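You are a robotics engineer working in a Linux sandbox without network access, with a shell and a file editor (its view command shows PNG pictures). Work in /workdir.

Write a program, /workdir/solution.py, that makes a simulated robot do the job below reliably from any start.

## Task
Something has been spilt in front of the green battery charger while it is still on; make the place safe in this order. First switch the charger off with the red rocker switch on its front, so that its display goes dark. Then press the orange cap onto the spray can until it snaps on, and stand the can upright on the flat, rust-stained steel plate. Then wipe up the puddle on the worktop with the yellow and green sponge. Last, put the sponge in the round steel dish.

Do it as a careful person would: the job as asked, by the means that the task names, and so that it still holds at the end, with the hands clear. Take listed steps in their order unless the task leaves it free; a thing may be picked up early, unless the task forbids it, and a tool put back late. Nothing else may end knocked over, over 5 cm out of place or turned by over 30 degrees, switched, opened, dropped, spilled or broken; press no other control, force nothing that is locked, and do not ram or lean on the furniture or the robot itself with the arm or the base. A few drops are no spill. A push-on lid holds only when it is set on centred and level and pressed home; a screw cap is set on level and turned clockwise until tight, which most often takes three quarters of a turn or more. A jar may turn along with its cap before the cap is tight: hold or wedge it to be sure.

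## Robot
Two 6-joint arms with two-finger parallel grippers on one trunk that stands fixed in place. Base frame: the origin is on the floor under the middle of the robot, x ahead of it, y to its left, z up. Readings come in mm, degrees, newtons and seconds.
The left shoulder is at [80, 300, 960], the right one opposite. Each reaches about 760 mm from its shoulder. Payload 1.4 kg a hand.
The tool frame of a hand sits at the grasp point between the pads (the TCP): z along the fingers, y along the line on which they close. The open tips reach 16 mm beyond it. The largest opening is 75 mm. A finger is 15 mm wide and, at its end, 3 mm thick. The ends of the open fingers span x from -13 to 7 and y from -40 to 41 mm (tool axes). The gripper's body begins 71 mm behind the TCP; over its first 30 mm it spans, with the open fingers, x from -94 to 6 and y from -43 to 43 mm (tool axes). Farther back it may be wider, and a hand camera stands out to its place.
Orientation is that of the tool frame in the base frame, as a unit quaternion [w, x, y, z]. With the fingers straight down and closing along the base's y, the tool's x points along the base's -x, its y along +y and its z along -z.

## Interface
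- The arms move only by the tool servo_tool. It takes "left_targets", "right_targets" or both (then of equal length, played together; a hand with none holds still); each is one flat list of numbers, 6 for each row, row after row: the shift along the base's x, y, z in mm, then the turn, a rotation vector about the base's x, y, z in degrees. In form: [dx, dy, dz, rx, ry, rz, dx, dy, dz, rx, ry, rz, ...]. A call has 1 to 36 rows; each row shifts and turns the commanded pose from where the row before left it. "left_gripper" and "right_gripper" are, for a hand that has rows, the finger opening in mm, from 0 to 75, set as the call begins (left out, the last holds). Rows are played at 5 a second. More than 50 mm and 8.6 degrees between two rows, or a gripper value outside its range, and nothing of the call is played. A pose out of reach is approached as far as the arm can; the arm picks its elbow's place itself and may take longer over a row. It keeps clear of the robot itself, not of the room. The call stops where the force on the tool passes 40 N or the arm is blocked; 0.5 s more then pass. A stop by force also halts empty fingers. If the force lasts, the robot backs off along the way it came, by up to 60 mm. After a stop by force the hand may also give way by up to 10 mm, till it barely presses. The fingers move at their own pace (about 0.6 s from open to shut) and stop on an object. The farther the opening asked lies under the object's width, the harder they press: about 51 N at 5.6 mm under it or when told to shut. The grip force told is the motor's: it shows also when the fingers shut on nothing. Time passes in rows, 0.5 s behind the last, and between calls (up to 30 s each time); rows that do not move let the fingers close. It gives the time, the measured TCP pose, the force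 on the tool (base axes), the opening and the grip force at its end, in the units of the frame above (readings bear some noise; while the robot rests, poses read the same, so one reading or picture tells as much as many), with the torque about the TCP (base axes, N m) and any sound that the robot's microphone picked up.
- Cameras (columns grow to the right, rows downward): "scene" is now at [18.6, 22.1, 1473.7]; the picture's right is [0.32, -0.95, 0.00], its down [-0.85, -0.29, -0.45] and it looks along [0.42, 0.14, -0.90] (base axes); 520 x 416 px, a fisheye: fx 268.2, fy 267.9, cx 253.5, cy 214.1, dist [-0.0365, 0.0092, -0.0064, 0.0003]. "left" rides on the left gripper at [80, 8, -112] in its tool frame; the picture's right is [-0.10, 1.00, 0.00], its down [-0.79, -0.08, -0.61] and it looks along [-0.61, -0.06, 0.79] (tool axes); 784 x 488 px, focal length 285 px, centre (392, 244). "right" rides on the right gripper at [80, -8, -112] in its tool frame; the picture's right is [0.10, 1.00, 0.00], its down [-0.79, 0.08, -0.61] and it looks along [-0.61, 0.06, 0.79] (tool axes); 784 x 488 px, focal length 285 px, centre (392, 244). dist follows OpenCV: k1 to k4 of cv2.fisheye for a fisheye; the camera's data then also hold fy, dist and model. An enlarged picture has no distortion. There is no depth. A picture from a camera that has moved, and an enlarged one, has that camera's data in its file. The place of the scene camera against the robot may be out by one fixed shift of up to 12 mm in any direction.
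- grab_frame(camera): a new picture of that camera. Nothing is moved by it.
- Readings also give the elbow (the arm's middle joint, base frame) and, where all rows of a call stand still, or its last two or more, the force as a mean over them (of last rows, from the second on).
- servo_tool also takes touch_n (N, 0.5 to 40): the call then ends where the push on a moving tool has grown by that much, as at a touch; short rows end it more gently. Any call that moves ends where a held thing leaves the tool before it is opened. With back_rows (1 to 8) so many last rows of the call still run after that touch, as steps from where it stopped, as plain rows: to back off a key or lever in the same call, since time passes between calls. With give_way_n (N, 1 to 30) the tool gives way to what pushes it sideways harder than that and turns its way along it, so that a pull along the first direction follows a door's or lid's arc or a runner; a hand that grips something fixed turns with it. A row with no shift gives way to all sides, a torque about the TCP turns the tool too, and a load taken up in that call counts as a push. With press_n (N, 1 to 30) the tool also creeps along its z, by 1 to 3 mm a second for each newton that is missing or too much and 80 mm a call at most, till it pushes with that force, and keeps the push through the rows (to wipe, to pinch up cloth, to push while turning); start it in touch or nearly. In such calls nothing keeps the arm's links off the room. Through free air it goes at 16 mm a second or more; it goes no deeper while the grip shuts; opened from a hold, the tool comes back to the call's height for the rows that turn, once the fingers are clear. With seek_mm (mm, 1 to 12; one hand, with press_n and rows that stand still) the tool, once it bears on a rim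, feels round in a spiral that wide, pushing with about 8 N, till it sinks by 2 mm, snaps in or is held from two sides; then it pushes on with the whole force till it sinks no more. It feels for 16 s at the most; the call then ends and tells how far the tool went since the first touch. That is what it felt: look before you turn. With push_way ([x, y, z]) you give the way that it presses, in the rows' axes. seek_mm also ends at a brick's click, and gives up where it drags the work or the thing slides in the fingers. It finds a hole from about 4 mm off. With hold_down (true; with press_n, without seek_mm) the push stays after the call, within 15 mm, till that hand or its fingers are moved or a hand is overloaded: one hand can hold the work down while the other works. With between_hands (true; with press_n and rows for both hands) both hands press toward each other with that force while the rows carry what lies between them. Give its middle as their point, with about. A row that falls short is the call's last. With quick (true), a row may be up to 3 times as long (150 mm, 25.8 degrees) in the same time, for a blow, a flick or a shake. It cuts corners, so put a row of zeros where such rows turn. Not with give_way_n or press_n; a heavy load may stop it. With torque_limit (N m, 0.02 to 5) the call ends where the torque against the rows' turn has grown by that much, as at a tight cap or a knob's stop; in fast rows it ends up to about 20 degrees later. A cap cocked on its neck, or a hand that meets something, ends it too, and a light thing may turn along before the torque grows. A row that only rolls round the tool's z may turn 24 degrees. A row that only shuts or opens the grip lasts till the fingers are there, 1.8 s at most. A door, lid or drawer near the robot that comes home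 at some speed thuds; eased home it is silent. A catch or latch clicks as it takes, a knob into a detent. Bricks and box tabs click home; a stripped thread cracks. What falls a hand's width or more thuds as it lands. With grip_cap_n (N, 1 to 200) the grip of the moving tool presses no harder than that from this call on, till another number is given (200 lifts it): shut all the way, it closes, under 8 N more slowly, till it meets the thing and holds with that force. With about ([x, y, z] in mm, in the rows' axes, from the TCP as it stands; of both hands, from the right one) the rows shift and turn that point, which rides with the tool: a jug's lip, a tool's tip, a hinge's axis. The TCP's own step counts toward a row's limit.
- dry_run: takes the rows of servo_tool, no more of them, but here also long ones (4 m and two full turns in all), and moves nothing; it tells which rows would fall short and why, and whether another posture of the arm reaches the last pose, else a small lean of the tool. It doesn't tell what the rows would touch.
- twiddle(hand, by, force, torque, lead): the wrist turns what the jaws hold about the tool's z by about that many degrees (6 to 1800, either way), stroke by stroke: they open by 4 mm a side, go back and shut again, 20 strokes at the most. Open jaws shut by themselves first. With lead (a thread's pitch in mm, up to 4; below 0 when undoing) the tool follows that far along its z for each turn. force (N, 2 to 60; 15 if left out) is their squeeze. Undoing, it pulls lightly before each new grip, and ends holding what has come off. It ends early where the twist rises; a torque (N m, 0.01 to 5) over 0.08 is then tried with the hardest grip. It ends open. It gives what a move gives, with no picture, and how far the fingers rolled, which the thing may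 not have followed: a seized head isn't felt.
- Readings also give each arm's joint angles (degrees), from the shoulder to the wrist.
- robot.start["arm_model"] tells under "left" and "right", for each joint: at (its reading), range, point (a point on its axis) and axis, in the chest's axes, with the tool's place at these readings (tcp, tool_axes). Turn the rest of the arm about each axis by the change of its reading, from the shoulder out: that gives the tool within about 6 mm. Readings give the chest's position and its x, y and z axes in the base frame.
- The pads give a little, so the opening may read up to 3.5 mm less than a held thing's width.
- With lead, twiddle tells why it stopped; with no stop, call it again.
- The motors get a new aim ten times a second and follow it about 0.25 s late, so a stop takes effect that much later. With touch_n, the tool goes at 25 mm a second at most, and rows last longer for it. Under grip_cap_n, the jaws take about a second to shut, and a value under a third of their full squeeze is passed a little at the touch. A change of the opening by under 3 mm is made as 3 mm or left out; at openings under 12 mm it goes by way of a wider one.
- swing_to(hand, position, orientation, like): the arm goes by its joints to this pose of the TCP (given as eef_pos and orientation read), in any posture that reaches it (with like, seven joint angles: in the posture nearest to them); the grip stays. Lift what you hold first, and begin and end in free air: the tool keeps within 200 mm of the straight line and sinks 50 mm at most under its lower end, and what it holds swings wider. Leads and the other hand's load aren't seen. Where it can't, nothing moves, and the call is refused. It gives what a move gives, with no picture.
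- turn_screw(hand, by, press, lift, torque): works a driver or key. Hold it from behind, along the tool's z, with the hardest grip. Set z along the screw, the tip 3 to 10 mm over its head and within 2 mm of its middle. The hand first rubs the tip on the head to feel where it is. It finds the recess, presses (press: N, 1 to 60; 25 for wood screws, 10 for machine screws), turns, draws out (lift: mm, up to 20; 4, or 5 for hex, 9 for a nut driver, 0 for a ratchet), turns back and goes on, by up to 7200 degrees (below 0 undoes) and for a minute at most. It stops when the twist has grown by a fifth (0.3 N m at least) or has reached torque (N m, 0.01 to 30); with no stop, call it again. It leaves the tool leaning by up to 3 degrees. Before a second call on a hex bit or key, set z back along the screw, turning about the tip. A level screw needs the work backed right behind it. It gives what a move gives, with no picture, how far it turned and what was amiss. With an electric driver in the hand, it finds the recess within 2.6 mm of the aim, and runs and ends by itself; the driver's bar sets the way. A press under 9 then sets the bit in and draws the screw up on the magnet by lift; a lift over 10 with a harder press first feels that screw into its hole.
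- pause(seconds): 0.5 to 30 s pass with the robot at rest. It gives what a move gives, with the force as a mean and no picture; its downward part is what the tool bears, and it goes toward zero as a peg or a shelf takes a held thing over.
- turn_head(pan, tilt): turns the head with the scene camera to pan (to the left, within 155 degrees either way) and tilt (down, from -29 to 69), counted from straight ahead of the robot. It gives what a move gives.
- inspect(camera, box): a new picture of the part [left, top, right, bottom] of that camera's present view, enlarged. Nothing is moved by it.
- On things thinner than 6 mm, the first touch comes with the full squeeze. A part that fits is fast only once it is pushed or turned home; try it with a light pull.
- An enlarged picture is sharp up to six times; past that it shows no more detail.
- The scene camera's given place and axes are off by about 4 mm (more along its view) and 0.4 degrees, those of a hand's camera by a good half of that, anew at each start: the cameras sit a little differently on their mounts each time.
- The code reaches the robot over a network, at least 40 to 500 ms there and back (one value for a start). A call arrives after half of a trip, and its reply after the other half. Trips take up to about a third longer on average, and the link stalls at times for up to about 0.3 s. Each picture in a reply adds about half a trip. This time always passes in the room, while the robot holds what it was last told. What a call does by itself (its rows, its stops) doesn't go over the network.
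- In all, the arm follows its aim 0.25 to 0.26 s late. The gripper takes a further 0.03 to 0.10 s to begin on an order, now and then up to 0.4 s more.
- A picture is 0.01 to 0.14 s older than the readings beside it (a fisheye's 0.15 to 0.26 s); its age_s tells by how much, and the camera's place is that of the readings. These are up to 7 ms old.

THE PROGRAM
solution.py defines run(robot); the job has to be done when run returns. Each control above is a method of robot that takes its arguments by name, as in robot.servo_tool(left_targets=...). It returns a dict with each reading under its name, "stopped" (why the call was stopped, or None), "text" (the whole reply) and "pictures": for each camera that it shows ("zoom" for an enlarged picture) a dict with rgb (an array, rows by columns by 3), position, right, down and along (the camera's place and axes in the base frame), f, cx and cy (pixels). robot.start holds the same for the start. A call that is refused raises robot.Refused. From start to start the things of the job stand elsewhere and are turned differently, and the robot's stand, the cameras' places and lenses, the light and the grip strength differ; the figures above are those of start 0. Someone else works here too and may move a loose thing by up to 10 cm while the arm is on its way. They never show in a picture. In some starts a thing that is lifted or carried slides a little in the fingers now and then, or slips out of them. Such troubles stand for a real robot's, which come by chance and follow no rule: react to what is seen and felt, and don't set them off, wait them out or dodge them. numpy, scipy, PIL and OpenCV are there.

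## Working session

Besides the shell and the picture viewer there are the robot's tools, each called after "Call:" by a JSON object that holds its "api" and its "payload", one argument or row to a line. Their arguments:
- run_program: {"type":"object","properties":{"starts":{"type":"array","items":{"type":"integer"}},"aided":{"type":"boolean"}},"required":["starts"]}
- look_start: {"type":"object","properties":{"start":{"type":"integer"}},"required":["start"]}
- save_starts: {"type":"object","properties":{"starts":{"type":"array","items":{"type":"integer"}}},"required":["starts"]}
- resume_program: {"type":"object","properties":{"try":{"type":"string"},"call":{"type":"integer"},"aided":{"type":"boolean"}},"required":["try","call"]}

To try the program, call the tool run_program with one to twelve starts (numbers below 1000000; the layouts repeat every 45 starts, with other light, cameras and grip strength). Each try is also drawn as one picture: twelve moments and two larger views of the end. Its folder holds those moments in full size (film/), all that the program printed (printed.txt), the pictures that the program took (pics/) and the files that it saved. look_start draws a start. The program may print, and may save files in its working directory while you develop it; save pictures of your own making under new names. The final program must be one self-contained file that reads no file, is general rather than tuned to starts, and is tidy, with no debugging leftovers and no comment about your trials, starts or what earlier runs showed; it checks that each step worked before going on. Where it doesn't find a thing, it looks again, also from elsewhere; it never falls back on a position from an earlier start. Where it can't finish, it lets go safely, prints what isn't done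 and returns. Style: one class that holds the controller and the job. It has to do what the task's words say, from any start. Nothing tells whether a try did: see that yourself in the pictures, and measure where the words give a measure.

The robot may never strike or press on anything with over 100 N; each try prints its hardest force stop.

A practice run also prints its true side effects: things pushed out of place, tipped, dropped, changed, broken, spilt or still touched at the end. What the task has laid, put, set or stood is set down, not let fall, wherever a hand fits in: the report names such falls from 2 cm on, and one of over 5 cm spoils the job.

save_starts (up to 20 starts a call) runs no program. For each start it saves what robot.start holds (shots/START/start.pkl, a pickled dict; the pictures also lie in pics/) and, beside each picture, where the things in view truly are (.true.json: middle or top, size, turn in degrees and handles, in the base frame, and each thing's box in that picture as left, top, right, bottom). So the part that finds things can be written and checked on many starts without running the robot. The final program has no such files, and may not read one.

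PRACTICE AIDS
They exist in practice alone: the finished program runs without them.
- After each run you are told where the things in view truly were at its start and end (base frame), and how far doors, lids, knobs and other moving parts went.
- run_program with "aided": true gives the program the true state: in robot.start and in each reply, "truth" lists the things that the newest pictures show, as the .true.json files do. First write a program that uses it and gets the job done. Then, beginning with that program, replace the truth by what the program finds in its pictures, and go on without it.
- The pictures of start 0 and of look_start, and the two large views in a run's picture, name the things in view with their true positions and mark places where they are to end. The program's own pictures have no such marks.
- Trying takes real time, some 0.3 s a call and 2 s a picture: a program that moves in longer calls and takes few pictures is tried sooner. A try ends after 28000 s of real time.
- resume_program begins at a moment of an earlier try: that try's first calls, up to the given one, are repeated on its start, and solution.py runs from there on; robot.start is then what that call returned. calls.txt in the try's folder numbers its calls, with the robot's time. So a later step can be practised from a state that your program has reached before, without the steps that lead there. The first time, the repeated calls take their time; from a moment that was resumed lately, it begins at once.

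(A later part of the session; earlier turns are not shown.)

```bash
cd /workdir; cat dev/p0_head.py dev/p1_geom.py dev/p2_vis.py dev/p3_shapes.py
```

```text
import contextlib
import re

import cv2
import numpy as np
from scipy.ndimage import uniform_filter1d
from scipy.spatial.transform import Rotation

UP = np.array([0.0, 0.0, 1.0])
SIDE = {"left": 1.0, "right": -1.0}

# From the wrist to the shoulder: N m per radian, and the degrees by which friction makes a joint trail.
JOINT_STIFFNESS = np.array([10, 10, 10, 80, 80, 80])
JOINT_LAG = np.array([0.25, 0.3, 0.45, 0.45, 0.4, 0.18])
BIAS_LIMIT = np.array([16, 16, 20, 3, 3, 3])

# The things' sizes in mm; heights count from the worktop.
WORKTOP = 910.0
CAP_RADIUS, CAP_HEIGHT, CAP_GRIP, CAP_SEAT = 32.0, 45.5, 29.0, 130.5
CAN_RADIUS, CAN_HEIGHT, BAND_TOP = 32.1, 162.0, 126.0
CAN_GRIP, CAN_WEIGHT = 114.0, 1.4
CHARGER_SIZE, ROCKER_PLACE = (150.0, 220.0, 132.0), np.array([-85.0, -60.0, 69.0])
PLATE_SIZE = (150.0, 110.0, 12.0)
SPONGE_SIZE, SPONGE_SEAM, SPONGE_GRIP = (94.0, 64.0, 32.0), 25.0, 21.0
DISH_RADIUS, DISH_HEIGHT, DISH_FLOOR = 74.0, 42.0, 14.0

# Hue, its spread and the least saturation of each colour.
COLOURS = {"orange": (22, 12, 0.5), "red": (-2, 16, 0.4), "teal": (168, 26, 0.18),
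           "green": (132, 42, 0.055), "yellow": (51, 16, 0.33), "wood": (29, 16, 0.45),
           "rust": (6, 20, 0.18), "steel": (225, 70, 0.035), "glow": (-10, 22, 0.15)}

# ---------------------------------------------------------------- geometry

def unit(v):
    v = np.asarray(v, float)
    return v / np.maximum(np.linalg.norm(v, axis=-1, keepdims=True), 1e-9)


def turn(vector):
    """Rotation matrix of a rotation vector in degrees."""
    return Rotation.from_rotvec(vector, degrees=True).as_matrix()


def turn_between(old, new):
    """Rotation vector, in degrees, that takes one set of axes to another."""
    return Rotation.from_matrix(new @ old.T).as_rotvec(degrees=True)


def step_between(old, new):
    """The shift and the turn from one pose to another, as one row."""
    return np.r_[new[0] - old[0], turn_between(old[1], new[1])]


def swing(old, new):
    """The least rotation that takes one direction to another."""
    axis = np.cross(unit(old), unit(new))
    return turn(unit(axis) * np.degrees(np.arctan2(np.linalg.norm(axis), unit(old) @ unit(new))))


def heading(v):
    return float(np.degrees(np.arctan2(v[1], v[0])))


def level(angle):
    """Horizontal unit vector with this heading."""
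    return np.array([np.cos(np.radians(angle)), np.sin(np.radians(angle)), 0.0])


def wrap(angle, period=360.0):
    return (angle + period / 2) % period - period / 2


def apart(a, b):
    """Horizontal distance."""
    return float(np.hypot(a[0] - b[0], a[1] - b[1]))


def tool_axes(bearing, lean, roll=0.0):
    """Tool frame whose fingers lean out of straight down towards a bearing."""
    return turn([0, 0, bearing]) @ turn([0, -lean, 0]) @ np.diag([-1.0, 1, -1]) @ turn([0, 0, roll])


def ring(radius, height, count=48):
    angle = np.arange(count) * 2 * np.pi / count
    return np.c_[radius * np.cos(angle), radius * np.sin(angle), np.full(count, float(height))]


def rounded_rectangle(length, width, corner, height):
    arc = ring(corner, height, 24)
    middle = np.sign(ring(1, 0, 24) @ turn([0, 0, 1]).T) * [length / 2 - corner, width / 2 - corner, 0]
    return arc + middle


def grid(*ranges):
    return np.stack(np.meshgrid(*ranges, indexing="ij"), -1).reshape(-1, len(ranges)).astype(float)


# ---------------------------------------------------------------- pictures

def project(pic, points):
    """Pixels of base frame points, in a plain or a fisheye picture."""
    seen = (np.asarray(points, float) - pic["position"]) @ np.array([pic["right"], pic["down"], pic["along"]]).T
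    scale = 1 / np.maximum(seen[..., 2], 1.0)
    if pic.get("model") == "fisheye":
        across = np.maximum(np.hypot(seen[..., 0], seen[..., 1]), 1e-9)
        angle = np.arctan2(across, seen[..., 2])
        scale = angle * np.polyval([*pic["dist"][::-1], 1.0], angle ** 2) / across
    return seen[..., :2] * scale[..., None] * [pic["f"], pic.get("fy", pic["f"])] + [pic["cx"] - 0.5, pic["cy"] - 0.5]


def rays(pic, pixels):
    flat = (np.asarray(pixels, float) - [pic["cx"] - 0.5, pic["cy"] - 0.5]) / pic["f"]
    return unit(flat @ np.array([pic["right"], pic["down"]]) + pic["along"])


def at_height(pic, pixels, height):
    """Where the rays of these pixels meet a level plane."""
    way = rays(pic, pixels)
    return pic["position"] + way * ((height - pic["position"][2]) / way[..., 2:])


def carried(pic, rotation, shift):
    """The same picture, with its camera's pose told in another frame."""
    return dict(pic, position=rotation @ pic["position"] + shift,
                **{way: rotation @ pic[way] for way in ("right", "down", "along")})


def sample(image, pixels):
    """Image values at fractional pixels; zero outside the picture."""
    flat = np.float32(pixels).reshape(-1, 2)
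    padded = np.vstack([flat, np.zeros((-len(flat) % 512, 2), np.float32)]).reshape(-1, 512, 2)
    values = cv2.remap(image, padded, None, cv2.INTER_LINEAR).reshape(-1, *image.shape[2:])
    return values[:len(flat)].reshape(*np.shape(pixels)[:-1], *image.shape[2:])


def in_picture(pic, pixels, margin=0.0):
    size = np.array(pic["rgb"].shape[1::-1])
    return np.all((pixels >= margin) & (pixels <= size - 1 - margin), -1)


def develop(pic):
    """Adds a white-balanced image and soft masks of the job's colours to a picture."""
    image = cv2.GaussianBlur(np.float32(pic["rgb"]) / 255, (0, 0), 0.9)
    top, bottom = image.max(2), image.min(2)
    pale = (top - bottom < 0.2 * top) & (top > 0.35) & (top < 0.97)
    if pale.mean() > 0.03:
        white = np.median(image[pale], 0)
        image = image * np.float32(white.mean() / white)
    hue, saturation, value = cv2.split(cv2.cvtColor(image, cv2.COLOR_RGB2HSV))
    masks = {}
    for name, (middle, spread, least) in COLOURS.items():
        masks[name] = np.float32(np.clip((spread - np.abs(wrap(hue - middle))) / (0.3 * spread), 0, 1)
                                 * np.clip((saturation - least) / min(least, 0.12), 0, 1) * np.clip((value - 0.06) / 0.06, 0, 1))
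    masks["sponge"] = np.minimum(masks["green"] + masks["yellow"], 1)
    masks["rust"] *= np.clip((0.62 - saturation) / 0.08, 0, 1)
    masks["plate"] = np.minimum(masks["steel"] * (saturation < 0.3) + masks["rust"], 1) * np.clip((value - 0.15) / 0.1, 0, 1)
    masks["glow"] *= np.clip((value - 0.45) / 0.1, 0, 1)
    masks["red"] = np.maximum(masks["red"], masks["glow"])
    return dict(pic, image=image, value=value, saturation=saturation, **masks)


def blobs(mask, least):
    """Pixel lists of the patches of a soft mask, the largest first."""
    count, labels, stats, _ = cv2.connectedComponentsWithStats(np.uint8(mask > 0.5))
    order = sorted(range(1, count), key=lambda k: -stats[k, cv2.CC_STAT_AREA])
    return [np.argwhere(labels == k)[:, ::-1] for k in order if stats[k, cv2.CC_STAT_AREA] >= least]


def edge_points(pic, line, colour, middle, spacing=1.5):
    """Evenly spaced points on a 3D polyline, with picture normals that point away from a middle."""
    along = np.r_[0, np.cumsum(np.linalg.norm(np.diff(project(pic, line), axis=0), axis=1))]
    step = spacing * pic["f"] / np.linalg.norm(line[0] - pic["position"])
    marks = np.arange(step / 2, max(along[-1], step), step)
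    points, ahead = (np.stack([np.interp(marks + d, along, line[:, k]) for k in range(3)], 1) for d in (0, 0.01))
    pixels = project(pic, points)
    normals = unit(project(pic, ahead) - pixels) @ [[0, 1], [-1, 0]]
    normals *= np.sign(np.sum(normals * (pixels - project(pic, middle))))
    return points, normals, colour


def hull_edge(pic, points, colour):
    corners = cv2.convexHull(np.float32(project(pic, points)), returnPoints=False)[:, 0]
    return edge_points(pic, points[np.r_[corners, corners[0]]], colour, points.mean(0))


def cap_outline(pic, place, axes):
    return [hull_edge(pic, place + CAP_SHAPE @ axes.T, "orange")]


def rocker_outline(pic, place, axes):
    return [hull_edge(pic, place + ROCKER_SHAPE @ axes.T, "red")]


def charger_outline(pic, place, axes):
    return [hull_edge(pic, place + CHARGER_SHAPE @ axes.T, "teal")]


def plate_outline(pic, place, axes):
    return [hull_edge(pic, place + PLATE_SHAPE @ axes.T, "plate")]


def sponge_outline(pic, place, axes):
    return [hull_edge(pic, place + SPONGE_SHAPE @ axes.T, "sponge"),
            hull_edge(pic, place + SPONGE_SHAPE[SPONGE_SHAPE[:, 2] >= SPONGE_SEAM] @ axes.T, "green")]


def can_outline(pic, place, axes):
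    """The upper edge of the label's orange band and the can's flanks."""
    eye = (pic["position"] - place) @ axes
    facing, half = heading(eye), np.degrees(np.arccos(CAN_RADIUS / max(np.hypot(eye[0], eye[1]), 40)))

    def edge(angles, heights, colour, inner):
        line = np.array([CAN_RADIUS * level(facing + a) + h * UP for a, h in np.broadcast(angles, heights)])
        return edge_points(pic, place + line @ axes.T, colour, place + axes @ (CAN_RADIUS * level(facing) + inner * UP))

    parts = [edge(np.linspace(-0.8, 0.8, 25) * half, BAND_TOP, "orange", 60)]
    for side in (-half, half):
        parts.append(edge(side, [BAND_TOP - 3, BAND_TOP - 12], "orange", BAND_TOP - 6))
        parts.append(edge(side, [BAND_TOP - 13, 6], None, 60))
    return parts


def capped_can_outline(pic, place, axes):
    """The can with the top and the sides of its cap, unless the hand is so near that it hides them."""
    if apart(pic["position"], place) < 218:
        return can_outline(pic, place, axes)
    points, normals, colour = cap_outline(pic, place + CAP_SEAT * axes[:, 2], axes)[0]
    upper = (points - place) @ axes[:, 2] > CAP_SEAT + 2
    return can_outline(pic, place, axes) + [(points[upper], normals[upper], colour)]


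def best_shift(pic, parts, shifts, gap):
    """The shift that best puts each edge on a contrast, with its colour, if it has one, inside it only."""
    score, window = np.zeros(len(shifts)), (int(gap) | 1,) * 2
    for points, normals, colour in parts:
        layer = cv2.blur(pic[colour or "value"], window)
        pixels, step = project(pic, points[::2] + shifts[:, None]), gap * normals[::2]
        if colour:
            gain = sample(layer, pixels - step) - sample(layer, pixels + step)
        else:
            gain = 0.12 * np.minimum(np.abs(sample(layer, pixels - step / 2) - sample(layer, pixels + step / 2)) / 0.15, 1)
        score += np.sum(gain * in_picture(pic, pixels, gap), 1)
    return shifts[np.argmax(score)]


def find_edges(pic, points, normals, colour, reach):
    """How far along each normal the picture's edge lies, in pixels, and how sure that is."""
    offsets = np.arange(-np.ceil(reach) - 4, np.ceil(reach) + 5)
    pixels = project(pic, points)[:, None] + offsets[:, None] * normals[:, None]
    strip = sample(pic["image"], pixels)
    change = strip[:, 2:] - strip[:, :-2]
    if colour in ("orange", "red"):
        change = 1.5 * change - 1.25 * change.mean(2, keepdims=True)
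    contrast = np.linalg.norm(change, axis=2) / (0.25 + strip[:, 1:-1].max(2))
    before, peak, after = contrast[:, 2:-4], contrast[:, 3:-3], contrast[:, 4:-2]
    score = np.minimum(peak / 0.08, 1 + peak) * ((peak >= before) & (peak > after) & (peak > 0.025))
    if colour:
        mask = sample(pic[colour], pixels)
        score = score * np.clip(mask[:, :-8] - mask[:, 8:], 0, 1)
    score = score * np.exp(-0.5 * (offsets[4:-4] / reach) ** 2) * in_picture(pic, pixels[:, 4:-4], 4)
    best = np.arange(len(points)), np.argmax(score, 1)
    fine = 0.5 * (before[best] - after[best]) / np.minimum(before[best] - 2 * peak[best] + after[best], -1e-6)
    return offsets[4:-4][best[1]] + np.clip(fine, -1, 1), np.minimum(score[best], 1) * (1 if colour else 0.2)


def fit(pic, outline, place, axes, shifts, slack):
    """Fits a thing's outline to a picture, beginning with the best of some shifts.

    slack tells how free each of its three shifts (mm) and turns (degrees) is. Gives its
    place, its axes and the share of its coloured edges that the picture bears out.
    """
    pixel = pic["f"] / np.linalg.norm(place - pic["position"])
    place = place + best_shift(pic, outline(pic, place, axes), shifts, 2.5 * pixel)
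    prior, moved, share = np.diag(1 / np.square(np.asarray(slack, float))), np.zeros(6), 0.0
    for millimetres in (5, 5, 4, 3, 2, 1.5, 1, 1):
        reach = max(millimetres * pixel, 2.5)
        parts = outline(pic, place, axes)
        points, normals = (np.vstack([part[k] for part in parts]) for k in (0, 1))
        misses, sure = (np.hstack(column) for column in zip(*(find_edges(pic, *part, reach) for part in parts)))
        pixels = project(pic, points)
        nudges = [*np.eye(3), *(np.radians(np.cross(axis, points - place)) for axis in np.eye(3))]
        slopes = np.stack([np.sum((project(pic, points + 0.1 * n) - pixels) * normals, 1) / 0.1 for n in nudges], 1)
        step = np.zeros(6)
        for _ in range(4):
            weights = sure / (1 + ((misses - slopes @ step) / (0.35 * reach)) ** 2) ** 2 / (0.6 * pixel) ** 2
            step = np.linalg.solve(slopes.T @ (weights[:, None] * slopes) + prior,
                                   slopes.T @ (weights * misses) - prior @ moved)
        place, axes, moved = place + step[:3], turn(step[3:]) @ axes, moved + step
        coloured = np.hstack([np.full(len(part[0]), part[2] is not None) for part in parts])
        share = np.mean(((np.abs(misses - slopes @ step) < max(1.0 * pixel, 1.5)) & (sure > 0.15))[coloured])
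    return place, axes, float(share)


CAP_SHAPE = np.vstack([ring(CAP_RADIUS, 0, 72)] + [
    ring(CAP_RADIUS - 4.6 + 4.6 * np.cos(a), CAP_HEIGHT - 4.6 + 4.6 * np.sin(a), 72) for a in np.radians([0, 30, 60, 90])])
ROCKER_SHAPE = np.vstack([rounded_rectangle(34, 22, 2, depth)[:, ::-1] for depth in (0, 7)])
CHARGER_SHAPE = np.vstack([rounded_rectangle(CHARGER_SIZE[0] - 2 * inset, CHARGER_SIZE[1] - 2 * inset, 7 - inset, height)
                           for inset, height in ((2, 6), (0, 10), (0, CHARGER_SIZE[2] - 5), (4, CHARGER_SIZE[2]))])
PLATE_SHAPE = np.vstack([rounded_rectangle(*PLATE_SIZE[:2], 1, height) for height in (0, PLATE_SIZE[2])])
SPONGE_SHAPE = np.vstack([rounded_rectangle(SPONGE_SIZE[0] - 2 * inset, SPONGE_SIZE[1] - 2 * inset, 8.3 - inset, height)
                          for inset, height in ((1.8, 0), (0, 1.8), (0, SPONGE_SEAM), (0, 30.4), (1.8, 32.2))])
CAN_SHAPE = np.vstack([ring(CAN_RADIUS, height, 72) for height in np.linspace(0, CAP_SEAT + CAP_HEIGHT, 5)])
DIGITS = ROCKER_PLACE + grid([9], np.arange(60, 132, 2), np.arange(-12, 13, 2))
```

```bash
cd /workdir; cat dev/p4_arm.py dev/p5_find.py dev/dbg.py dev/sum.py
```

```text
# ---------------------------------------------------------------- reach and clearance

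def arm_foot(hand):
    return np.array([60.0, 300.0 * SIDE[hand], 960.0])


def arm_posture(hand, places, axes):
    """Wrist, wrist pitch joint and elbow for tool poses, and the room left to the joints' limits."""
    foot = arm_foot(hand)
    wrist = places + axes @ [-44.0, 0.0, -166.4]
    out = unit((wrist - foot) * [1, 1, 0])
    across, fingers = np.cross(UP, out), axes[..., 2]
    sideways = np.sum(fingers * across, -1, keepdims=True)
    link = unit(fingers - sideways * across)
    pitch_joint, shoulder = wrist - 74 * link, foot + 20 * out
    ahead, above = np.sum((pitch_joint - shoulder) * out, -1), pitch_joint[..., 2] - foot[2]
    span = np.hypot(ahead, above)
    upper = np.arctan2(ahead, above) - np.arccos(np.clip((264 ** 2 + span ** 2 - 252.2 ** 2) / (528 * span), -1, 1))
    elbow = shoulder + 264 * (out * np.sin(upper)[..., None] + UP * np.cos(upper)[..., None])
    forearm = pitch_joint - elbow
    bend = wrap(np.degrees(np.arctan2(np.sum(link * out, -1), link[..., 2])
                           - np.arctan2(np.sum(forearm * out, -1), forearm[..., 2])) - 13.76)
    roll = np.degrees(np.arccos(np.clip(np.sum(np.cross(across, link) * axes[..., 0], -1), -1, 1)))
    room = np.min([516 - span, span - 150, 2 * (88 - np.abs(bend)), 2 * (118 - roll),
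                   2 * (80 - np.degrees(np.arcsin(np.abs(sideways[..., 0]).clip(0, 1))))], 0)
    return wrist, pitch_joint, elbow, np.minimum(room, np.linalg.norm((places - foot)[..., :2], axis=-1) - 245)


def arm_joints(hand, place, axes):
    """A point on each joint's axis and the axes, from the wrist to the shoulder."""
    wrist, pitch_joint, elbow, _ = arm_posture(hand, place, axes)
    out = unit((wrist - arm_foot(hand)) * [1, 1, 0])
    across = np.cross(UP, out)
    return (np.array([wrist, wrist, pitch_joint, elbow, arm_foot(hand) + 20 * out, arm_foot(hand)]),
            np.array([axes[:, 2], np.cross(across, unit(wrist - pitch_joint)), across, across, across, UP]))


def joint_turns(hand, old, new):
    """About how many degrees each joint turns between two near poses."""
    pivots, lines = arm_joints(hand, *old)
    rates = np.c_[np.radians(np.cross(lines, old[0] - pivots)), lines]
    return np.linalg.lstsq(rates.T, step_between(old, new), rcond=1e-3)[0]


def aim_for(hand, place, axes, force, senses):
    """The pose to command so that the soft joints, turning in these senses, hold a pose while it exerts a force."""
    pivots, lines = arm_joints(hand, place, axes)
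    torques = np.sum(np.cross(place - pivots, force) * lines, 1) / 1000
    for pivot, line, lead in zip(pivots, lines, np.degrees(torques / JOINT_STIFFNESS) + senses * JOINT_LAG):
        place, axes = pivot + turn(lead * line) @ (place - pivot), turn(lead * line) @ axes
    return place, axes


def hand_spheres(hand, opening):
    """Rows of x, y, z and radius, in tool axes, that cover the fingers, the body and the camera."""
    spheres = []
    for z, back, thick in ((13, -3, 3), (0, -13, 4), (-15, -21, 8), (-30, -33, 13), (-45, -52, 18), (-60, -88, 22)):
        for x in np.linspace(back + thick / 2, 6 - thick / 2, 2 + int(-back / 25)):
            spheres += [(x, side * (opening + thick) / 2, z, thick / 2) for side in (-1, 1)]
    spheres += [(x, y, z, 10) for x in (-84, -57, -31, -4) for y in (-34, -11, 11, 34) for z in (-80, -95)]
    spheres += [(-44, 0, -125, 36), (-44, 0, -166, 46), (83, 8 * SIDE[hand], -116, 16)]
    spheres += [(x, 5 * SIDE[hand], -122, 7) for x in (0, 15, 30, 45, 60)]
    return np.array(spheres, float)


def solid(middle, height, radius=0.0, size=(0.0, 0.0), yaw=0.0):
    """An upright obstacle on the worktop: a rectangle widened all round by a radius."""
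    return np.array([middle[0], middle[1], 0.0]), turn([0, 0, yaw]), np.array(size) / 2, radius, WORKTOP + height


def distance_to(obstacle, points):
    middle, axes, half, radius, top = obstacle
    outside = np.abs(((points - middle) @ axes)[..., :2]) - half
    flat = np.linalg.norm(np.maximum(outside, 0), axis=-1) + np.minimum(outside.max(-1), 0) - radius
    above = points[..., 2] - top
    return np.hypot(np.maximum(flat, 0), np.maximum(above, 0)) + np.minimum(np.maximum(flat, above), 0)


def in_sight(eye, points, obstacles, margin):
    """Which points no obstacle hides from an eye."""
    free, ways = np.ones(points.shape[:-1], bool), unit(eye - points)
    for obstacle in obstacles:
        near = free & (distance_to(obstacle, points) < 300)
        for length in range(0, 280, 10):
            free[near] = distance_to(obstacle, points[near] + length * ways[near]) > margin
            near &= free
    return free


def clearance(hand, places, axes, spheres, obstacles):
    """For each tool pose, the least gap of the hand and the forearm to the obstacles."""
    wrist, pitch_joint, elbow, _ = arm_posture(hand, places, axes)
    links = [pitch_joint + share * (elbow - pitch_joint) for share in (0, 0.2, 0.4, 0.6)] + [(wrist + pitch_joint) / 2]
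    points = np.concatenate([places[:, None] + spheres[:, :3] @ axes.swapaxes(1, 2), np.stack(links, 1)], 1)
    radii = np.r_[spheres[:, 3], np.full(len(links), 42.0)]
    return np.min([np.min(distance_to(obstacle, points) - radii, 1) for obstacle in obstacles], 0)


def between(start, goal, count):
    """Poses on the straight way from one pose to another, the first left out."""
    share = np.arange(1, count + 1)[:, None] / count
    return start[0] + share * (goal[0] - start[0]), turn(share * turn_between(start[1], goal[1])) @ start[1]


def solids_of(name, place, yaw):
    """The obstacles that stand for a thing."""
    shapes = {"charger": [(CHARGER_SIZE[2] + 3, 0, CHARGER_SIZE[:2]), (174, 8, (0, 120))],
              "can": [(140, 33), (CAN_HEIGHT, 18)], "cap": [(CAP_HEIGHT, 33)],
              "capped can": [(CAP_SEAT + CAP_HEIGHT, 33)],
              "plate": [(PLATE_SIZE[2], 0, PLATE_SIZE[:2])], "sponge": [(SPONGE_SIZE[2], 0, SPONGE_SIZE[:2])],
              "dish": [(DISH_HEIGHT, DISH_RADIUS + 1)]}
    return [solid(place, *shape, yaw=yaw) for shape in shapes.get(name, [])]


def parking(hand):
    return np.array([240.0, 520 * SIDE[hand], 1110.0]), tool_axes(50 * SIDE[hand], 55)

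# ---------------------------------------------------------------- finding things from above

def pixels_for(pic, area):
    """How many pixels an area in square mm covers at the worktop's distance."""
    return area * (pic["f"] / 850) ** 2


def in_work_area(points):
    return (points[..., 0] > 330) & (points[..., 0] < 900) & (np.abs(points[..., 1]) < 620)


def standing(pic, colour, area, height):
    """For each patch of a colour in the work area, its points put at a height over the worktop."""
    patches = [at_height(pic, blob, WORKTOP + height) - height * UP for blob in blobs(pic[colour], pixels_for(pic, area))]
    return [patch for patch in patches if in_work_area(patch.mean(0))][:6]


def fit_standing(pic, outline, place, yaw=0.0, span=20, turns=0.01):
    steps = np.arange(-span, span + 1, 2.5)
    found, axes, share = fit(pic, outline, place, turn([0, 0, yaw]), grid(steps, steps, [0]), (20, 20, 3, 0.01, 0.01, turns))
    return at_height(pic, project(pic, found), place[2]), axes, share * (abs(found[2] - place[2]) < 35)


def coverage(pic, colour, points):
    return float(np.mean(sample(pic[colour], project(pic, points))))


def best_of(fits, least):
    """The best borne out of some fits that lie in the work area, if it is good enough."""
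    return max((found for found in fits if found[2] >= least and in_work_area(found[0])),
               key=lambda found: found[2], default=None)


def spot_cap(pic, height=0.0):
    fits = [fit_standing(pic, cap_outline, patch.mean(0) + height * UP)
            for patch in standing(pic, "orange", 1200, height + CAP_HEIGHT / 2)]
    whole = [found for found in fits if coverage(pic, "orange", found[0] + CAP_SHAPE * [0.7, 0.7, 1]) > 0.8]
    return best_of([(place - height * UP, axes, share) for place, axes, share in whole], 0.65)


def spot_capped_can(pic):
    return spot_cap(pic, CAP_SEAT)


def spot_can(pic):
    fits = []
    for patch in standing(pic, "orange", 120, BAND_TOP - 8):
        back = unit((patch.mean(0) - pic["position"]) * [1, 1, 0])
        found = fit_standing(pic, can_outline, patch.mean(0) + 20 * back, span=30)
        front = found[0] - CAN_RADIUS * back
        dome, belly = (np.linspace(*ends, 12)[:, None] * UP + front for ends in ((134, 150), (30, 85)))
        if coverage(pic, "orange", dome) < 0.3 and coverage(pic, "orange", belly) < 0.5:
            fits.append(found)
    return best_of(fits, 0.5)


def spot_charger(pic):
    fits = [fit_standing(pic, charger_outline, np.median(patch, 0), span=40, turns=15)
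            for patch in standing(pic, "teal", 5000, CHARGER_SIZE[2])]
    return best_of(fits, 0.25)


def spot_sponge(pic):
    fits = []
    for patch in standing(pic, "green", 1500, SPONGE_SIZE[2]):
        middle, size, angle = cv2.minAreaRect(np.float32(patch[:, :2]))
        fits.append(fit_standing(pic, sponge_outline, np.array([*middle, WORKTOP]), angle + 90 * (size[1] > size[0]), turns=15))
    return best_of(fits, 0.55)


def from_above(pic, layer, height, cell):
    """A layer of the picture as a map of a level plane, and the map's points."""
    ahead, aside = np.arange(330, 900, cell), np.arange(-640, 640, cell)
    points = grid(ahead, aside, [WORKTOP + height]).reshape(len(ahead), len(aside), 3)
    pixels = project(pic, points)
    return sample(pic[layer], pixels), points, in_picture(pic, pixels, 3)


def spot_plate(pic):
    """The plate is the rectangle of its size that is best filled with steel and rust, with none round it."""
    metal, points, _ = from_above(pic, "plate", PLATE_SIZE[2], 3.0)
    rust = cv2.morphologyEx(from_above(pic, "rust", PLATE_SIZE[2], 3.0)[0], cv2.MORPH_OPEN, np.ones((3, 3)))
    stained = np.minimum(cv2.blur(rust, (33, 33)) / 0.04, 1)
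    cells, guesses = 3 * grid(np.arange(-37, 38), np.arange(-37, 38), [0]), []
    for yaw in range(-90, 90, 6):
        beyond = np.max(np.abs(cells @ turn([0, 0, yaw]))[:, :2] - np.array(PLATE_SIZE[:2]) / 2, 1).reshape(75, 75)
        border, margin = (beyond < 0) & (beyond > -25), (beyond > 3) & (beyond < 18)
        votes = stained * cv2.filter2D(metal, -1, np.float32(border / border.sum() - margin / margin.sum()))
        best = np.unravel_index(np.argmax(votes), votes.shape)
        guesses.append((float(votes[best]), yaw, points[best] - PLATE_SIZE[2] * UP))
    vote, yaw, place = max(guesses, key=lambda guess: guess[0])
    place, axes, share = fit_standing(pic, plate_outline, place, yaw, span=5, turns=5)
    return best_of([(place, axes, (vote + share) / 2)], 0.35)


def spot_dish(pic):
    """The dish is the one place with an edge all round a circle of its rim's size and grey metal inside."""
    value, points, seen = from_above(pic, "value", DISH_HEIGHT, 1.5)
    shade = np.log(value + 0.05)
    slope = [cv2.Sobel(shade, cv2.CV_32F, *way) / 8 for way in ((0, 1), (1, 0))]
    strength = np.hypot(*slope) + 1e-6
    weight = np.minimum(strength / 0.04, 1) * cv2.erode(np.uint8(seen), np.ones((5, 5))) / strength ** 2
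    x, y = np.mgrid[-55:56, -55:56] * 1.5
    rim = np.exp(-0.5 * ((np.hypot(x, y) - DISH_RADIUS) / 1.5) ** 2) / np.maximum(x * x + y * y, 1)
    rim /= np.sum(rim * (x * x + y * y))
    votes = sum(cv2.filter2D(np.float32(weight * a), -1, np.float32(rim * b), borderType=cv2.BORDER_CONSTANT) for a, b in (
        (slope[0] ** 2 - slope[1] ** 2, x * x - y * y), (2 * slope[0] * slope[1], 2 * x * y)))
    best = np.unravel_index(np.argmax(votes), votes.shape)
    inside = points[best] + ring(30, 0)
    if coverage(pic, "saturation", inside) > 0.3 and coverage(pic, "sponge", inside) < 0.2:
        return None
    return best_of([(points[best] - DISH_HEIGHT * UP, np.eye(3), float(votes[best]))], 0.55)


def spot_edge(pic):
    """How far ahead the worktop begins: where the wooden front gives way to the pale top."""
    wood, points, seen = from_above(pic, "wood", 0, 2.0)
    wood = cv2.blur(wood, (1, 9))
    drop = (wood[:-10] - wood[10:]) * seen[:-10] * seen[10:] * (points[:-10, :, 0] < 600)
    drop = drop.sum(1) / max(seen.sum(1).max(), 1)
    return float(points[np.argmax(drop) + 5, 0, 0]) if drop.max() > 0.3 else None


def wet_points(pic, obstacles):
    """Points of the worktop that are bluer and darker than the dry top round them."""
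    image, points, free = from_above(pic, "image", 0, 1.5)
    free[free] = in_sight(pic["position"], points[free], obstacles, 8)
    red, green, blue = np.log(cv2.blur(image, (3, 3)) + 0.02).transpose(2, 0, 1)
    free &= np.abs(green - np.median(green[free])) < 0.6
    tint = (green + blue) / 2 - red
    wet = np.float32(free & (tint - np.median(tint[free]) > 0.07) & (green - red - np.median((green - red)[free]) > 0.04))
    return [points[blob[:, 1], blob[:, 0]] for blob in blobs(cv2.morphologyEx(wet, cv2.MORPH_OPEN, np.ones((2, 2))), 8)]



import pickle, time, traceback, sys
np.set_printoptions(precision=1, suppress=True, linewidth=200)
_fit = fit
LOG = []
FITS = []
def fit(pic, outline, place, axes, shifts, slack):
    out = _fit(pic, outline, place, axes, shifts, slack)
    FITS.append((outline, place, axes, out))
    return out
def say(*a):
    LOG.append(' '.join(' '.join(str(x) for x in a).split()).replace('[ ', '[').replace(' ]', ']'))
def bare(pic):
    return {k: v for k, v in pic.items() if k in ('rgb','position','right','down','along','f','cx','cy')}
def caller():
    names = [f.name for f in traceback.extract_stack() if f.name not in ('servo','follow','move','settle','caller','attempt','run','place_held','measure','<module>')]
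    return '/'.join(names[-2:])
class Dbg(Job):
    count = 0
    def __init__(self, robot):
        super().__init__(robot)
        class Spy:
            def __getattr__(s, k): return getattr(robot, k)
            def servo_tool(s, **k):
                r = robot.servo_tool(**k)
                if r['stopped']: say('  STOP', r['stopped'][:70])
                if 'out of reach' in r['text']: say('  SHORT', [l for l in r['text'].split('\n') if 'out of reach' in l])
                return r
        self.robot = Spy()
    def servo(self, hand, rows, **o):
        w = step_between(self.aim[hand], rows[-1]); n = len(self.heard)
        try: super().servo(hand, rows, **o)
        finally:
            p, a = self.pose(hand)
            say(f"t{self.now['time']:.0f} {caller()} n{len(rows)} {w[:3]} > {p} op{self.opening(hand):.0f} g{self.now[hand+'_grip_force']:.0f}", self.heard[n:], *[l for l in self.now['text'].split('\n') if not l.startswith(('left', 'right', 'chest', 'time', 'head', 'heard', 'stop'))])
    def measure(self, pic, name, place, axes, *a, **k):
        try:
            return super().measure(pic, name, place, axes, *a, **k)
        finally:
            ol, p0, a0, (p, ax, sh) = FITS[-1]
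            im = pic['rgb'][..., ::-1].copy()
            for P, N, c in ol(pic, p, ax):
                for u in project(pic, P): cv2.circle(im, (int(u[0]*16), int(u[1]*16)), 14, (0, 255, 0), -1, cv2.LINE_AA, 4)
            Dbg.count += 1; tag = f'fit{Dbg.count:02d}_{name.replace(" ", "")}'
            cv2.imwrite(tag + '.jpg', im[::-1, ::-1])
            pickle.dump((bare(pic), name, place, axes, a, k), open(tag + '.pkl', 'wb'))
            h = 126 * ('can' in name)
            say(f'  {tag} {caller()} d {p+h*ax[:,2]-place-h*axes[:,2]} rot {turn_between(axes,ax)} share {sh:.2f}')
    def register(self, hand, *a, **k):
        super().register(hand, *a, **k)
        LOG[-1] += ' '.join(f' shift {self.shift[hand]} skew {turn_between(np.eye(3), self.skew[hand])}'.split(' ')).replace('  ', ' ')
    def settle(self, hand, place, axes, way, within=1.8, step=15.0):
        n = len(LOG)
        try: super().settle(hand, place, axes, way, within, step)
        finally:
            k = len(LOG) - n; LOG[-1] += ' '.join(f' SETTLE x{k} w{within} miss {step_between(self.pose(hand), (place, axes))} bias {self.bias[hand][:3]}'.split(' ')).replace('  ', ' ')
    def look(self, camera, middle, radius):
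        self.last = super().look(camera, middle, radius)
        if camera == 'scene':
            Dbg.count += 1; tag = f'sc{Dbg.count:02d}'
            pickle.dump(bare(self.last), open(tag + '.pkl', 'wb')); self.tag = tag
        return self.last
    def survey(self, *a, **k):
        try: return super().survey(*a, **k)
        finally: say('SURVEY', self.tag, self.edge, *[f'{n} {p[:2]} {heading(ax[:,0]):.0f};' for n, (p, ax) in self.things.items()])
    def display_glow(self, hand):
        g = super().display_glow(hand); say('GLOW', g); return g
    def find_wet(self):
        w = super().find_wet(); say('WET', self.tag, None if w is None else (len(w), w.min(0)[:2], w.max(0)[:2]))
        if self.puddle is None: pickle.dump(w, open('puddle.pkl', 'wb'))
        return w
    def attempt(self, action):
        def wrapped():
            try: action()
            except Exception as e:
                say('TROUBLE', action.__name__, repr(e)); raise
        say('STEP', action.__name__)
        return super().attempt(wrapped)
def flush():
    open('log.txt', 'w').write('\n'.join(LOG) + '\n')
def run(robot):
    try: Dbg(robot).run()
    finally: flush()
import sys,glob,re,numpy as np
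for d in sorted(glob.glob(f'runs/{sys.argv[1]}_start*'),key=lambda d:int(d.split('start')[1])):
    try: L=open(d+'/log.txt').read().split('\n')
    except OSError: print(d,'no log'); continue
    S=[(int(m[1]),float(m[2]),np.linalg.norm([float(x) for x in m[3].split()[:3]])) for l in L for m in [re.search(r'SETTLE x(\d+) w([\d.]+) miss \[([^\]]*)\]',l)] if m]
    low=[f"{l.split()[0]}:{m[1]}" for l in L for m in [re.search(r'share ([\d.]+)',l)] if m and float(m[1])<0.62 and 'charger' not in l]
    ev=[]
    for l in L:
        if l.startswith('TROUBLE'): ev.append(l[8:].replace('RuntimeError','')[:110])
        if 'press_rocker/press' in l: ev.append('press')
        if l.endswith('click'): ev.append('click')
        if 'snap_cap/press' in l: ev.append('snap' if l.rstrip().endswith('snap') else 'NOSNAP')
        if l.startswith('WET'): ev.append('wet '+l.split()[2].strip('(,'))
        if 'thud' in l: ev.append('['+l[:30]+' thud]')
        if l.startswith(('STOP','SHORT')): ev.append(l[:5]+l[l.find('row'):][:80])
    print(d.split('start')[1],f'settles {len(S)} x{np.mean([s[0] for s in S]):.1f} unmet',[f'{s[2]:.1f}/{s[1]}' for s in S if s[2]>s[1]],low,'; '.join(ev))
```

```bash
cd /workdir; ls runs/028_start12 runs/028_start12/film; grep -n "STEP stand_can" runs/028_start12/log.txt | head -1; awk '/STEP stand_can/{f=1} f' runs/028_start12/log.txt | cut -c1-260 | head -50
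```

```text
runs/028_start12:
calls.txt
film
film.png
fit05_rocker.jpg
fit05_rocker.pkl
fit06_rocker.jpg
fit06_rocker.pkl
fit07_charger.jpg
fit07_charger.pkl
fit11_cap.jpg
fit11_cap.pkl
fit12_cap.jpg
fit12_cap.pkl
fit13_cap.jpg
fit13_cap.pkl
fit14_cap.jpg
fit14_cap.pkl
fit15_cap.jpg
fit15_cap.pkl
fit16_can.jpg
fit16_can.pkl
fit17_cap.jpg
fit17_cap.pkl
fit18_can.jpg
fit18_can.pkl
fit19_cap.jpg
fit19_cap.pkl
fit20_can.jpg
fit20_can.pkl
fit27_cappedcan.jpg
fit27_cappedcan.pkl
fit28_cappedcan.jpg
fit28_cappedcan.pkl
fit29_cappedcan.jpg
fit29_cappedcan.pkl
fit30_cappedcan.jpg
fit30_cappedcan.pkl
log.txt
pics
printed.txt
sc01.pkl
sc02.pkl
sc03.pkl
sc04.pkl
sc08.pkl
sc09.pkl
sc10.pkl
sc21.pkl
sc22.pkl
sc23.pkl
sc24.pkl
sc25.pkl
sc26.pkl
sc31.pkl
sc32.pkl
sc33.pkl
sc34.pkl
sc35.pkl
sc36.pkl
sc37.pkl
sc38.pkl
sc39.pkl
sc40.pkl
sc41.pkl
sc42.pkl
sc43.pkl
sc44.pkl
sc45.pkl
sc46.pkl
sc47.pkl
sc48.pkl
sc49.pkl
sc50.pkl
sc51.pkl
sc52.pkl
sc53.pkl
sc54.pkl
sc55.pkl
sc56.pkl
sc57.pkl
sc58.pkl
sc59.pkl
sc60.pkl
sc61.pkl
sc62.pkl
sc63.pkl
sc64.pkl
sc65.pkl
sc66.pkl
sc67.pkl
sc68.pkl
sc69.pkl
sc70.pkl
sc71.pkl
sc72.pkl
sc73.pkl
sc74.pkl
sc75.pkl
solution.py

runs/028_start12/film:
00_0s.png
01_16s.png
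02_43s.png
03_63s.png
04_84s.png
05_104s.png
06_127s.png
07_145s.png
08_159s.png
09_174s.png
10_196s.png
11_209s.png
54:STEP stand_can
STEP stand_can
SURVEY sc26 472.0 sponge [518.1 -171.6] 91; charger [761.7 291.3] -1; capped can [523.6 287.3] -0; plate [584.8 418.7] -0; dish [678. -269.5] 0;
t100 take_can/grip n5 [0. 0. 0.] > [240.5 520.8 1109.9] op75 g0
t104 take_can/travel n12 [183.8 -234.8 -90.3] > [422.4 286. 1022.4] op75 g0 SETTLE x1 w9 miss [ 1.2 1.3 1.6 0.2 0.3 -0. ] bias [ 1.9 0.6 -0. ]
fit27_cappedcan take_can/sight d [4.9 2.2 -1.2] rot [0.3 0.6 -3.2] share 0.92 shift [9.7 0.8 0.7] skew [ 2.5 -1.  0. ]
t106 stand_can/take_can n6 [55.9 4.6 6.2] > [471.8 287. 1023.5] op75 g0 SETTLE x1 w3 miss [-0.2 0.3 0.5 0.3 0.3 -0. ] bias [ 1.9 0.6 -0. ]
fit28_cappedcan take_can/sight d [-3.9 1.1 0.2] rot [-0. 0. 0.1] share 0.96 shift [13.6 -0.3 0.4] skew [ 2.5 -1.  0. ]
t108 stand_can/take_can n7 [48. 1.3 -0.3] > [523.9 286.8 1025.] op75 g0 SETTLE x1 w2.2 miss [-0.3 0.5 -1.  0.3 0.6 -0.2] bias [ 1.9 0.6 -0. ]
t110 take_up/grip n5 [0. 0. 0.] > [524. 287. 1025.1] op65 g55
t111 stand_can/take_can n2 [2.9 -0.1 9.3] > [524.9 286.8 1025.6] op65 g55
t113 stand_can/take_can n6 [-1.4 0.3 33.7] > [518.9 287.4 1046.7] op65 g55
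t114 stand_can/take_can n3 [6.5 -0.4 12.3] > [523.3 287.3 1053.7] op65 g54 SETTLE x2 w6 miss [ 0.7 -0.3 1.4 0.1 -0.5 0.1] bias [6.5 0.2 7.6]
fit29_cappedcan stand_can/check_held d [0.7 -1. 0.4] rot [0. -0.1 0.] share 0.92
t118 wrapped/stand_can n16 [57.8 133.3 -7.5] > [593.5 418.4 1077.2] op64 g54 pop
t120 wrapped/stand_can n5 [-8.3 2.3 -21.1] > [585.2 421.9 1053.8] op64 g54 SETTLE x2 w4 miss [-0.9 -2.6 0.9 -0.1 0.2 -0.6] bias [ -1.8  1. -12.7]
fit30_cappedcan stand_can/check_held d [-5.8 -2.1 7.5] rot [-0.2 -0. 0.] share 0.61
t122 stand_can/set_down n4 [6.5 0.9 -17.7] > [590.9 423.4 1040.2] op64 g54 SETTLE x1 w3.5 miss [-0.9 -2. -1.1 -0.2 0.4 -0.3] bias [ -1.8  1. -12.7]
t128 set_down/press n26 [-3.9 0.9 -20.6] > [585.1 424.4 1006.9] op64 g54
t129 release/grip n5 [0. 0. 0.] > [585.6 424.2 1007.4] op75 g0
t132 set_down/release n8 [-97.1 -26.2 -18.3] > [492.4 399.5 994.4] op75 g0
t135 park/travel n12 [-254.7 120.2 105.3] > [237.9 519.5 1098.2] op75 g0
t136 park/travel n2 [1.8 0.3 10.6] > [239.8 519.4 1109.1] op75 g0 SETTLE x2 w9 miss [ 0.2 0.6 0.9 -0.1 -0.2 0.1] bias [ 0.1 1.4 -2.1]
SURVEY sc39 472.0 sponge [518.5 -169.5] 91; charger [759.1 289.5] -0; cap [565.9 424.6] 0; dish [679.5 -272.5] 0;
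TROUBLE stand_can RuntimeError('the capped can is not to be seen')
STEP regroup
t149 regroup/grip n5 [0. 0. 0.] > [239.7 519.8 1110.2] op75 g0
t150 regroup/grip n5 [0. 0. 0.] > [238.2 -523.3 1112.2] op75 g0
STEP stand_can
SURVEY sc48 472.0 sponge [517.9 -169.9] 91; charger [759.3 289.6] -0; cap [565.9 424.7] 0; dish [679.5 -272.5] 0;
TROUBLE stand_can RuntimeError('the capped can is not to be seen')
STEP regroup
t163 regroup/grip n5 [0. 0. 0.] > [226.1 519.8 1110.7] op75 g0
t165 regroup/grip n5 [0. 0. 0.] > [238.2 -523.4 1112.3] op75 g0
STEP stand_can
SURVEY sc57 472.0 sponge [517.9 -170.] 91; charger [758.9 289.6] -0; cap [565.9 424.6] 0; dish [678. -269.5] 0;
TROUBLE stand_can RuntimeError('the capped can is not to be seen')
STEP regroup
t178 regroup/grip n5 [0. 0. 0.] > [225.8 520. 1111.3] op75 g0
t179 regroup/grip n5 [0. 0. 0.] > [238.2 -523.4 1112.3] op75 g0
STEP stand_can
SURVEY sc66 472.0 sponge [518.7 -169.5] 91; charger [758.7 289.6] -0; cap [565.9 424.5] 0; dish [679.5 -272.5] 0;
TROUBLE stand_can RuntimeError('the capped can is not to be seen')
STEP regroup
t193 regroup/grip n5 [0. 0. 0.] > [225.9 520.1 1111.8] op75 g0
t195 regroup/grip n5 [0. 0. 0.] > [238.2 -523.5 1112.4] op75 g0
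STEP stand_can
SURVEY sc75 472.0 sponge [518.7 -169.5] 91; charger [761.8 291.2] -1; cap [565.8 424.6] 0; dish [679.5 -272.5] 0;
TROUBLE stand_can RuntimeError('the capped can is not to be seen')
STEP regroup
t208 regroup/grip n5 [0. 0. 0.] > [225.9 520.1 1112.1] op75 g0
```

```bash
cd /workdir; cat dev/mont.py 2>/dev/null || cat mont.py; ls runs/028_start12/pics | head -100 | tr '\n' ' '; cat runs/028_start12/printed.txt | head -40; python3 mont.py v/m1.png 2 0.6 runs/028_start12/fit2[789]*.jpg runs/028_start12/fit30*.jpg || python3 dev/mont.py v/m1.png 2 0.6 runs/028_start12/fit2[789]*.jpg runs/028_start12/fit30*.jpg
```

```text
import cv2,numpy as np,sys
def mont(files,cols,out,scale=1.0,crop=None):
    ims=[]
    for f in files:
        im=cv2.imread(f) if isinstance(f,str) else f
        if crop: im=im[crop[1]:crop[3],crop[0]:crop[2]]
        if scale!=1: im=cv2.resize(im,None,fx=scale,fy=scale,interpolation=cv2.INTER_CUBIC if scale>1 else cv2.INTER_AREA)
        ims.append(im)
    H=max(i.shape[0] for i in ims);W=max(i.shape[1] for i in ims)
    rows=(len(ims)+cols-1)//cols
    M=np.zeros((rows*H,cols*W,3),np.uint8)
    for k,im in enumerate(ims):
        M[k//cols*H:k//cols*H+im.shape[0],k%cols*W:k%cols*W+im.shape[1]]=im
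    cv2.imwrite(out,M)
if __name__=='__main__':
    mont(sys.argv[4:],int(sys.argv[2]),sys.argv[1],float(sys.argv[3]))
000_left.json 000_left.png 000_right.json 000_right.png 000_scene.json 000_scene.png 007_scene.json 007_scene.png 008_zoom.json 008_zoom.png 009_zoom.json 009_zoom.png 010_zoom.json 010_zoom.png 011_zoom.json 011_zoom.png 017_left.json 017_left.png 018_zoom.json 018_zoom.png 021_zoom.json 021_zoom.png 033_zoom.json 033_zoom.png 036_scene.json 036_scene.png 037_zoom.json 037_zoom.png 038_zoom.json 038_zoom.png 039_zoom.json 039_zoom.png 043_zoom.json 043_zoom.png 045_zoom.json 045_zoom.png 047_zoom.json 047_zoom.png 051_zoom.json 051_zoom.png 056_zoom.json 056_zoom.png 060_zoom.json 060_zoom.png 062_zoom.json 062_zoom.png 071_scene.json 071_scene.png 072_zoom.json 072_zoom.png 073_zoom.json 073_zoom.png 074_zoom.json 074_zoom.png 076_scene.json 076_scene.png 077_zoom.json 077_zoom.png 078_zoom.json 078_zoom.png 079_zoom.json 079_zoom.png 083_zoom.json 083_zoom.png 085_zoom.json 085_zoom.png 092_zoom.json 092_zoom.png 096_zoom.json 096_zoom.png 106_scene.json 106_scene.png 107_zoom.json 107_zoom.png 108_zoom.json 108_zoom.png 109_zoom.json 109_zoom.png 111_scene.json 111_scene.png 112_zoom.json 112_zoom.png 113_zoom.json 113_zoom.png 114_zoom.json 114_zoom.png 116_scene.json 116_scene.png 117_zoom.json 117_zoom.png 118_zoom.json 118_zoom.png 119_zoom.json 119_zoom.png 123_scene.json 123_scene.png 124_zoom.json 124_zoom.png 125_zoom.json 125_zoom.png Trouble: the capped can is not to be seen.
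Trouble: the capped can is not to be seen.
Trouble: the capped can is not to be seen.
Trouble: the capped can is not to be seen.
Trouble: the capped can is not to be seen.
Not done: stand the can on the plate; wipe up the puddle; put the sponge in the dish.
```

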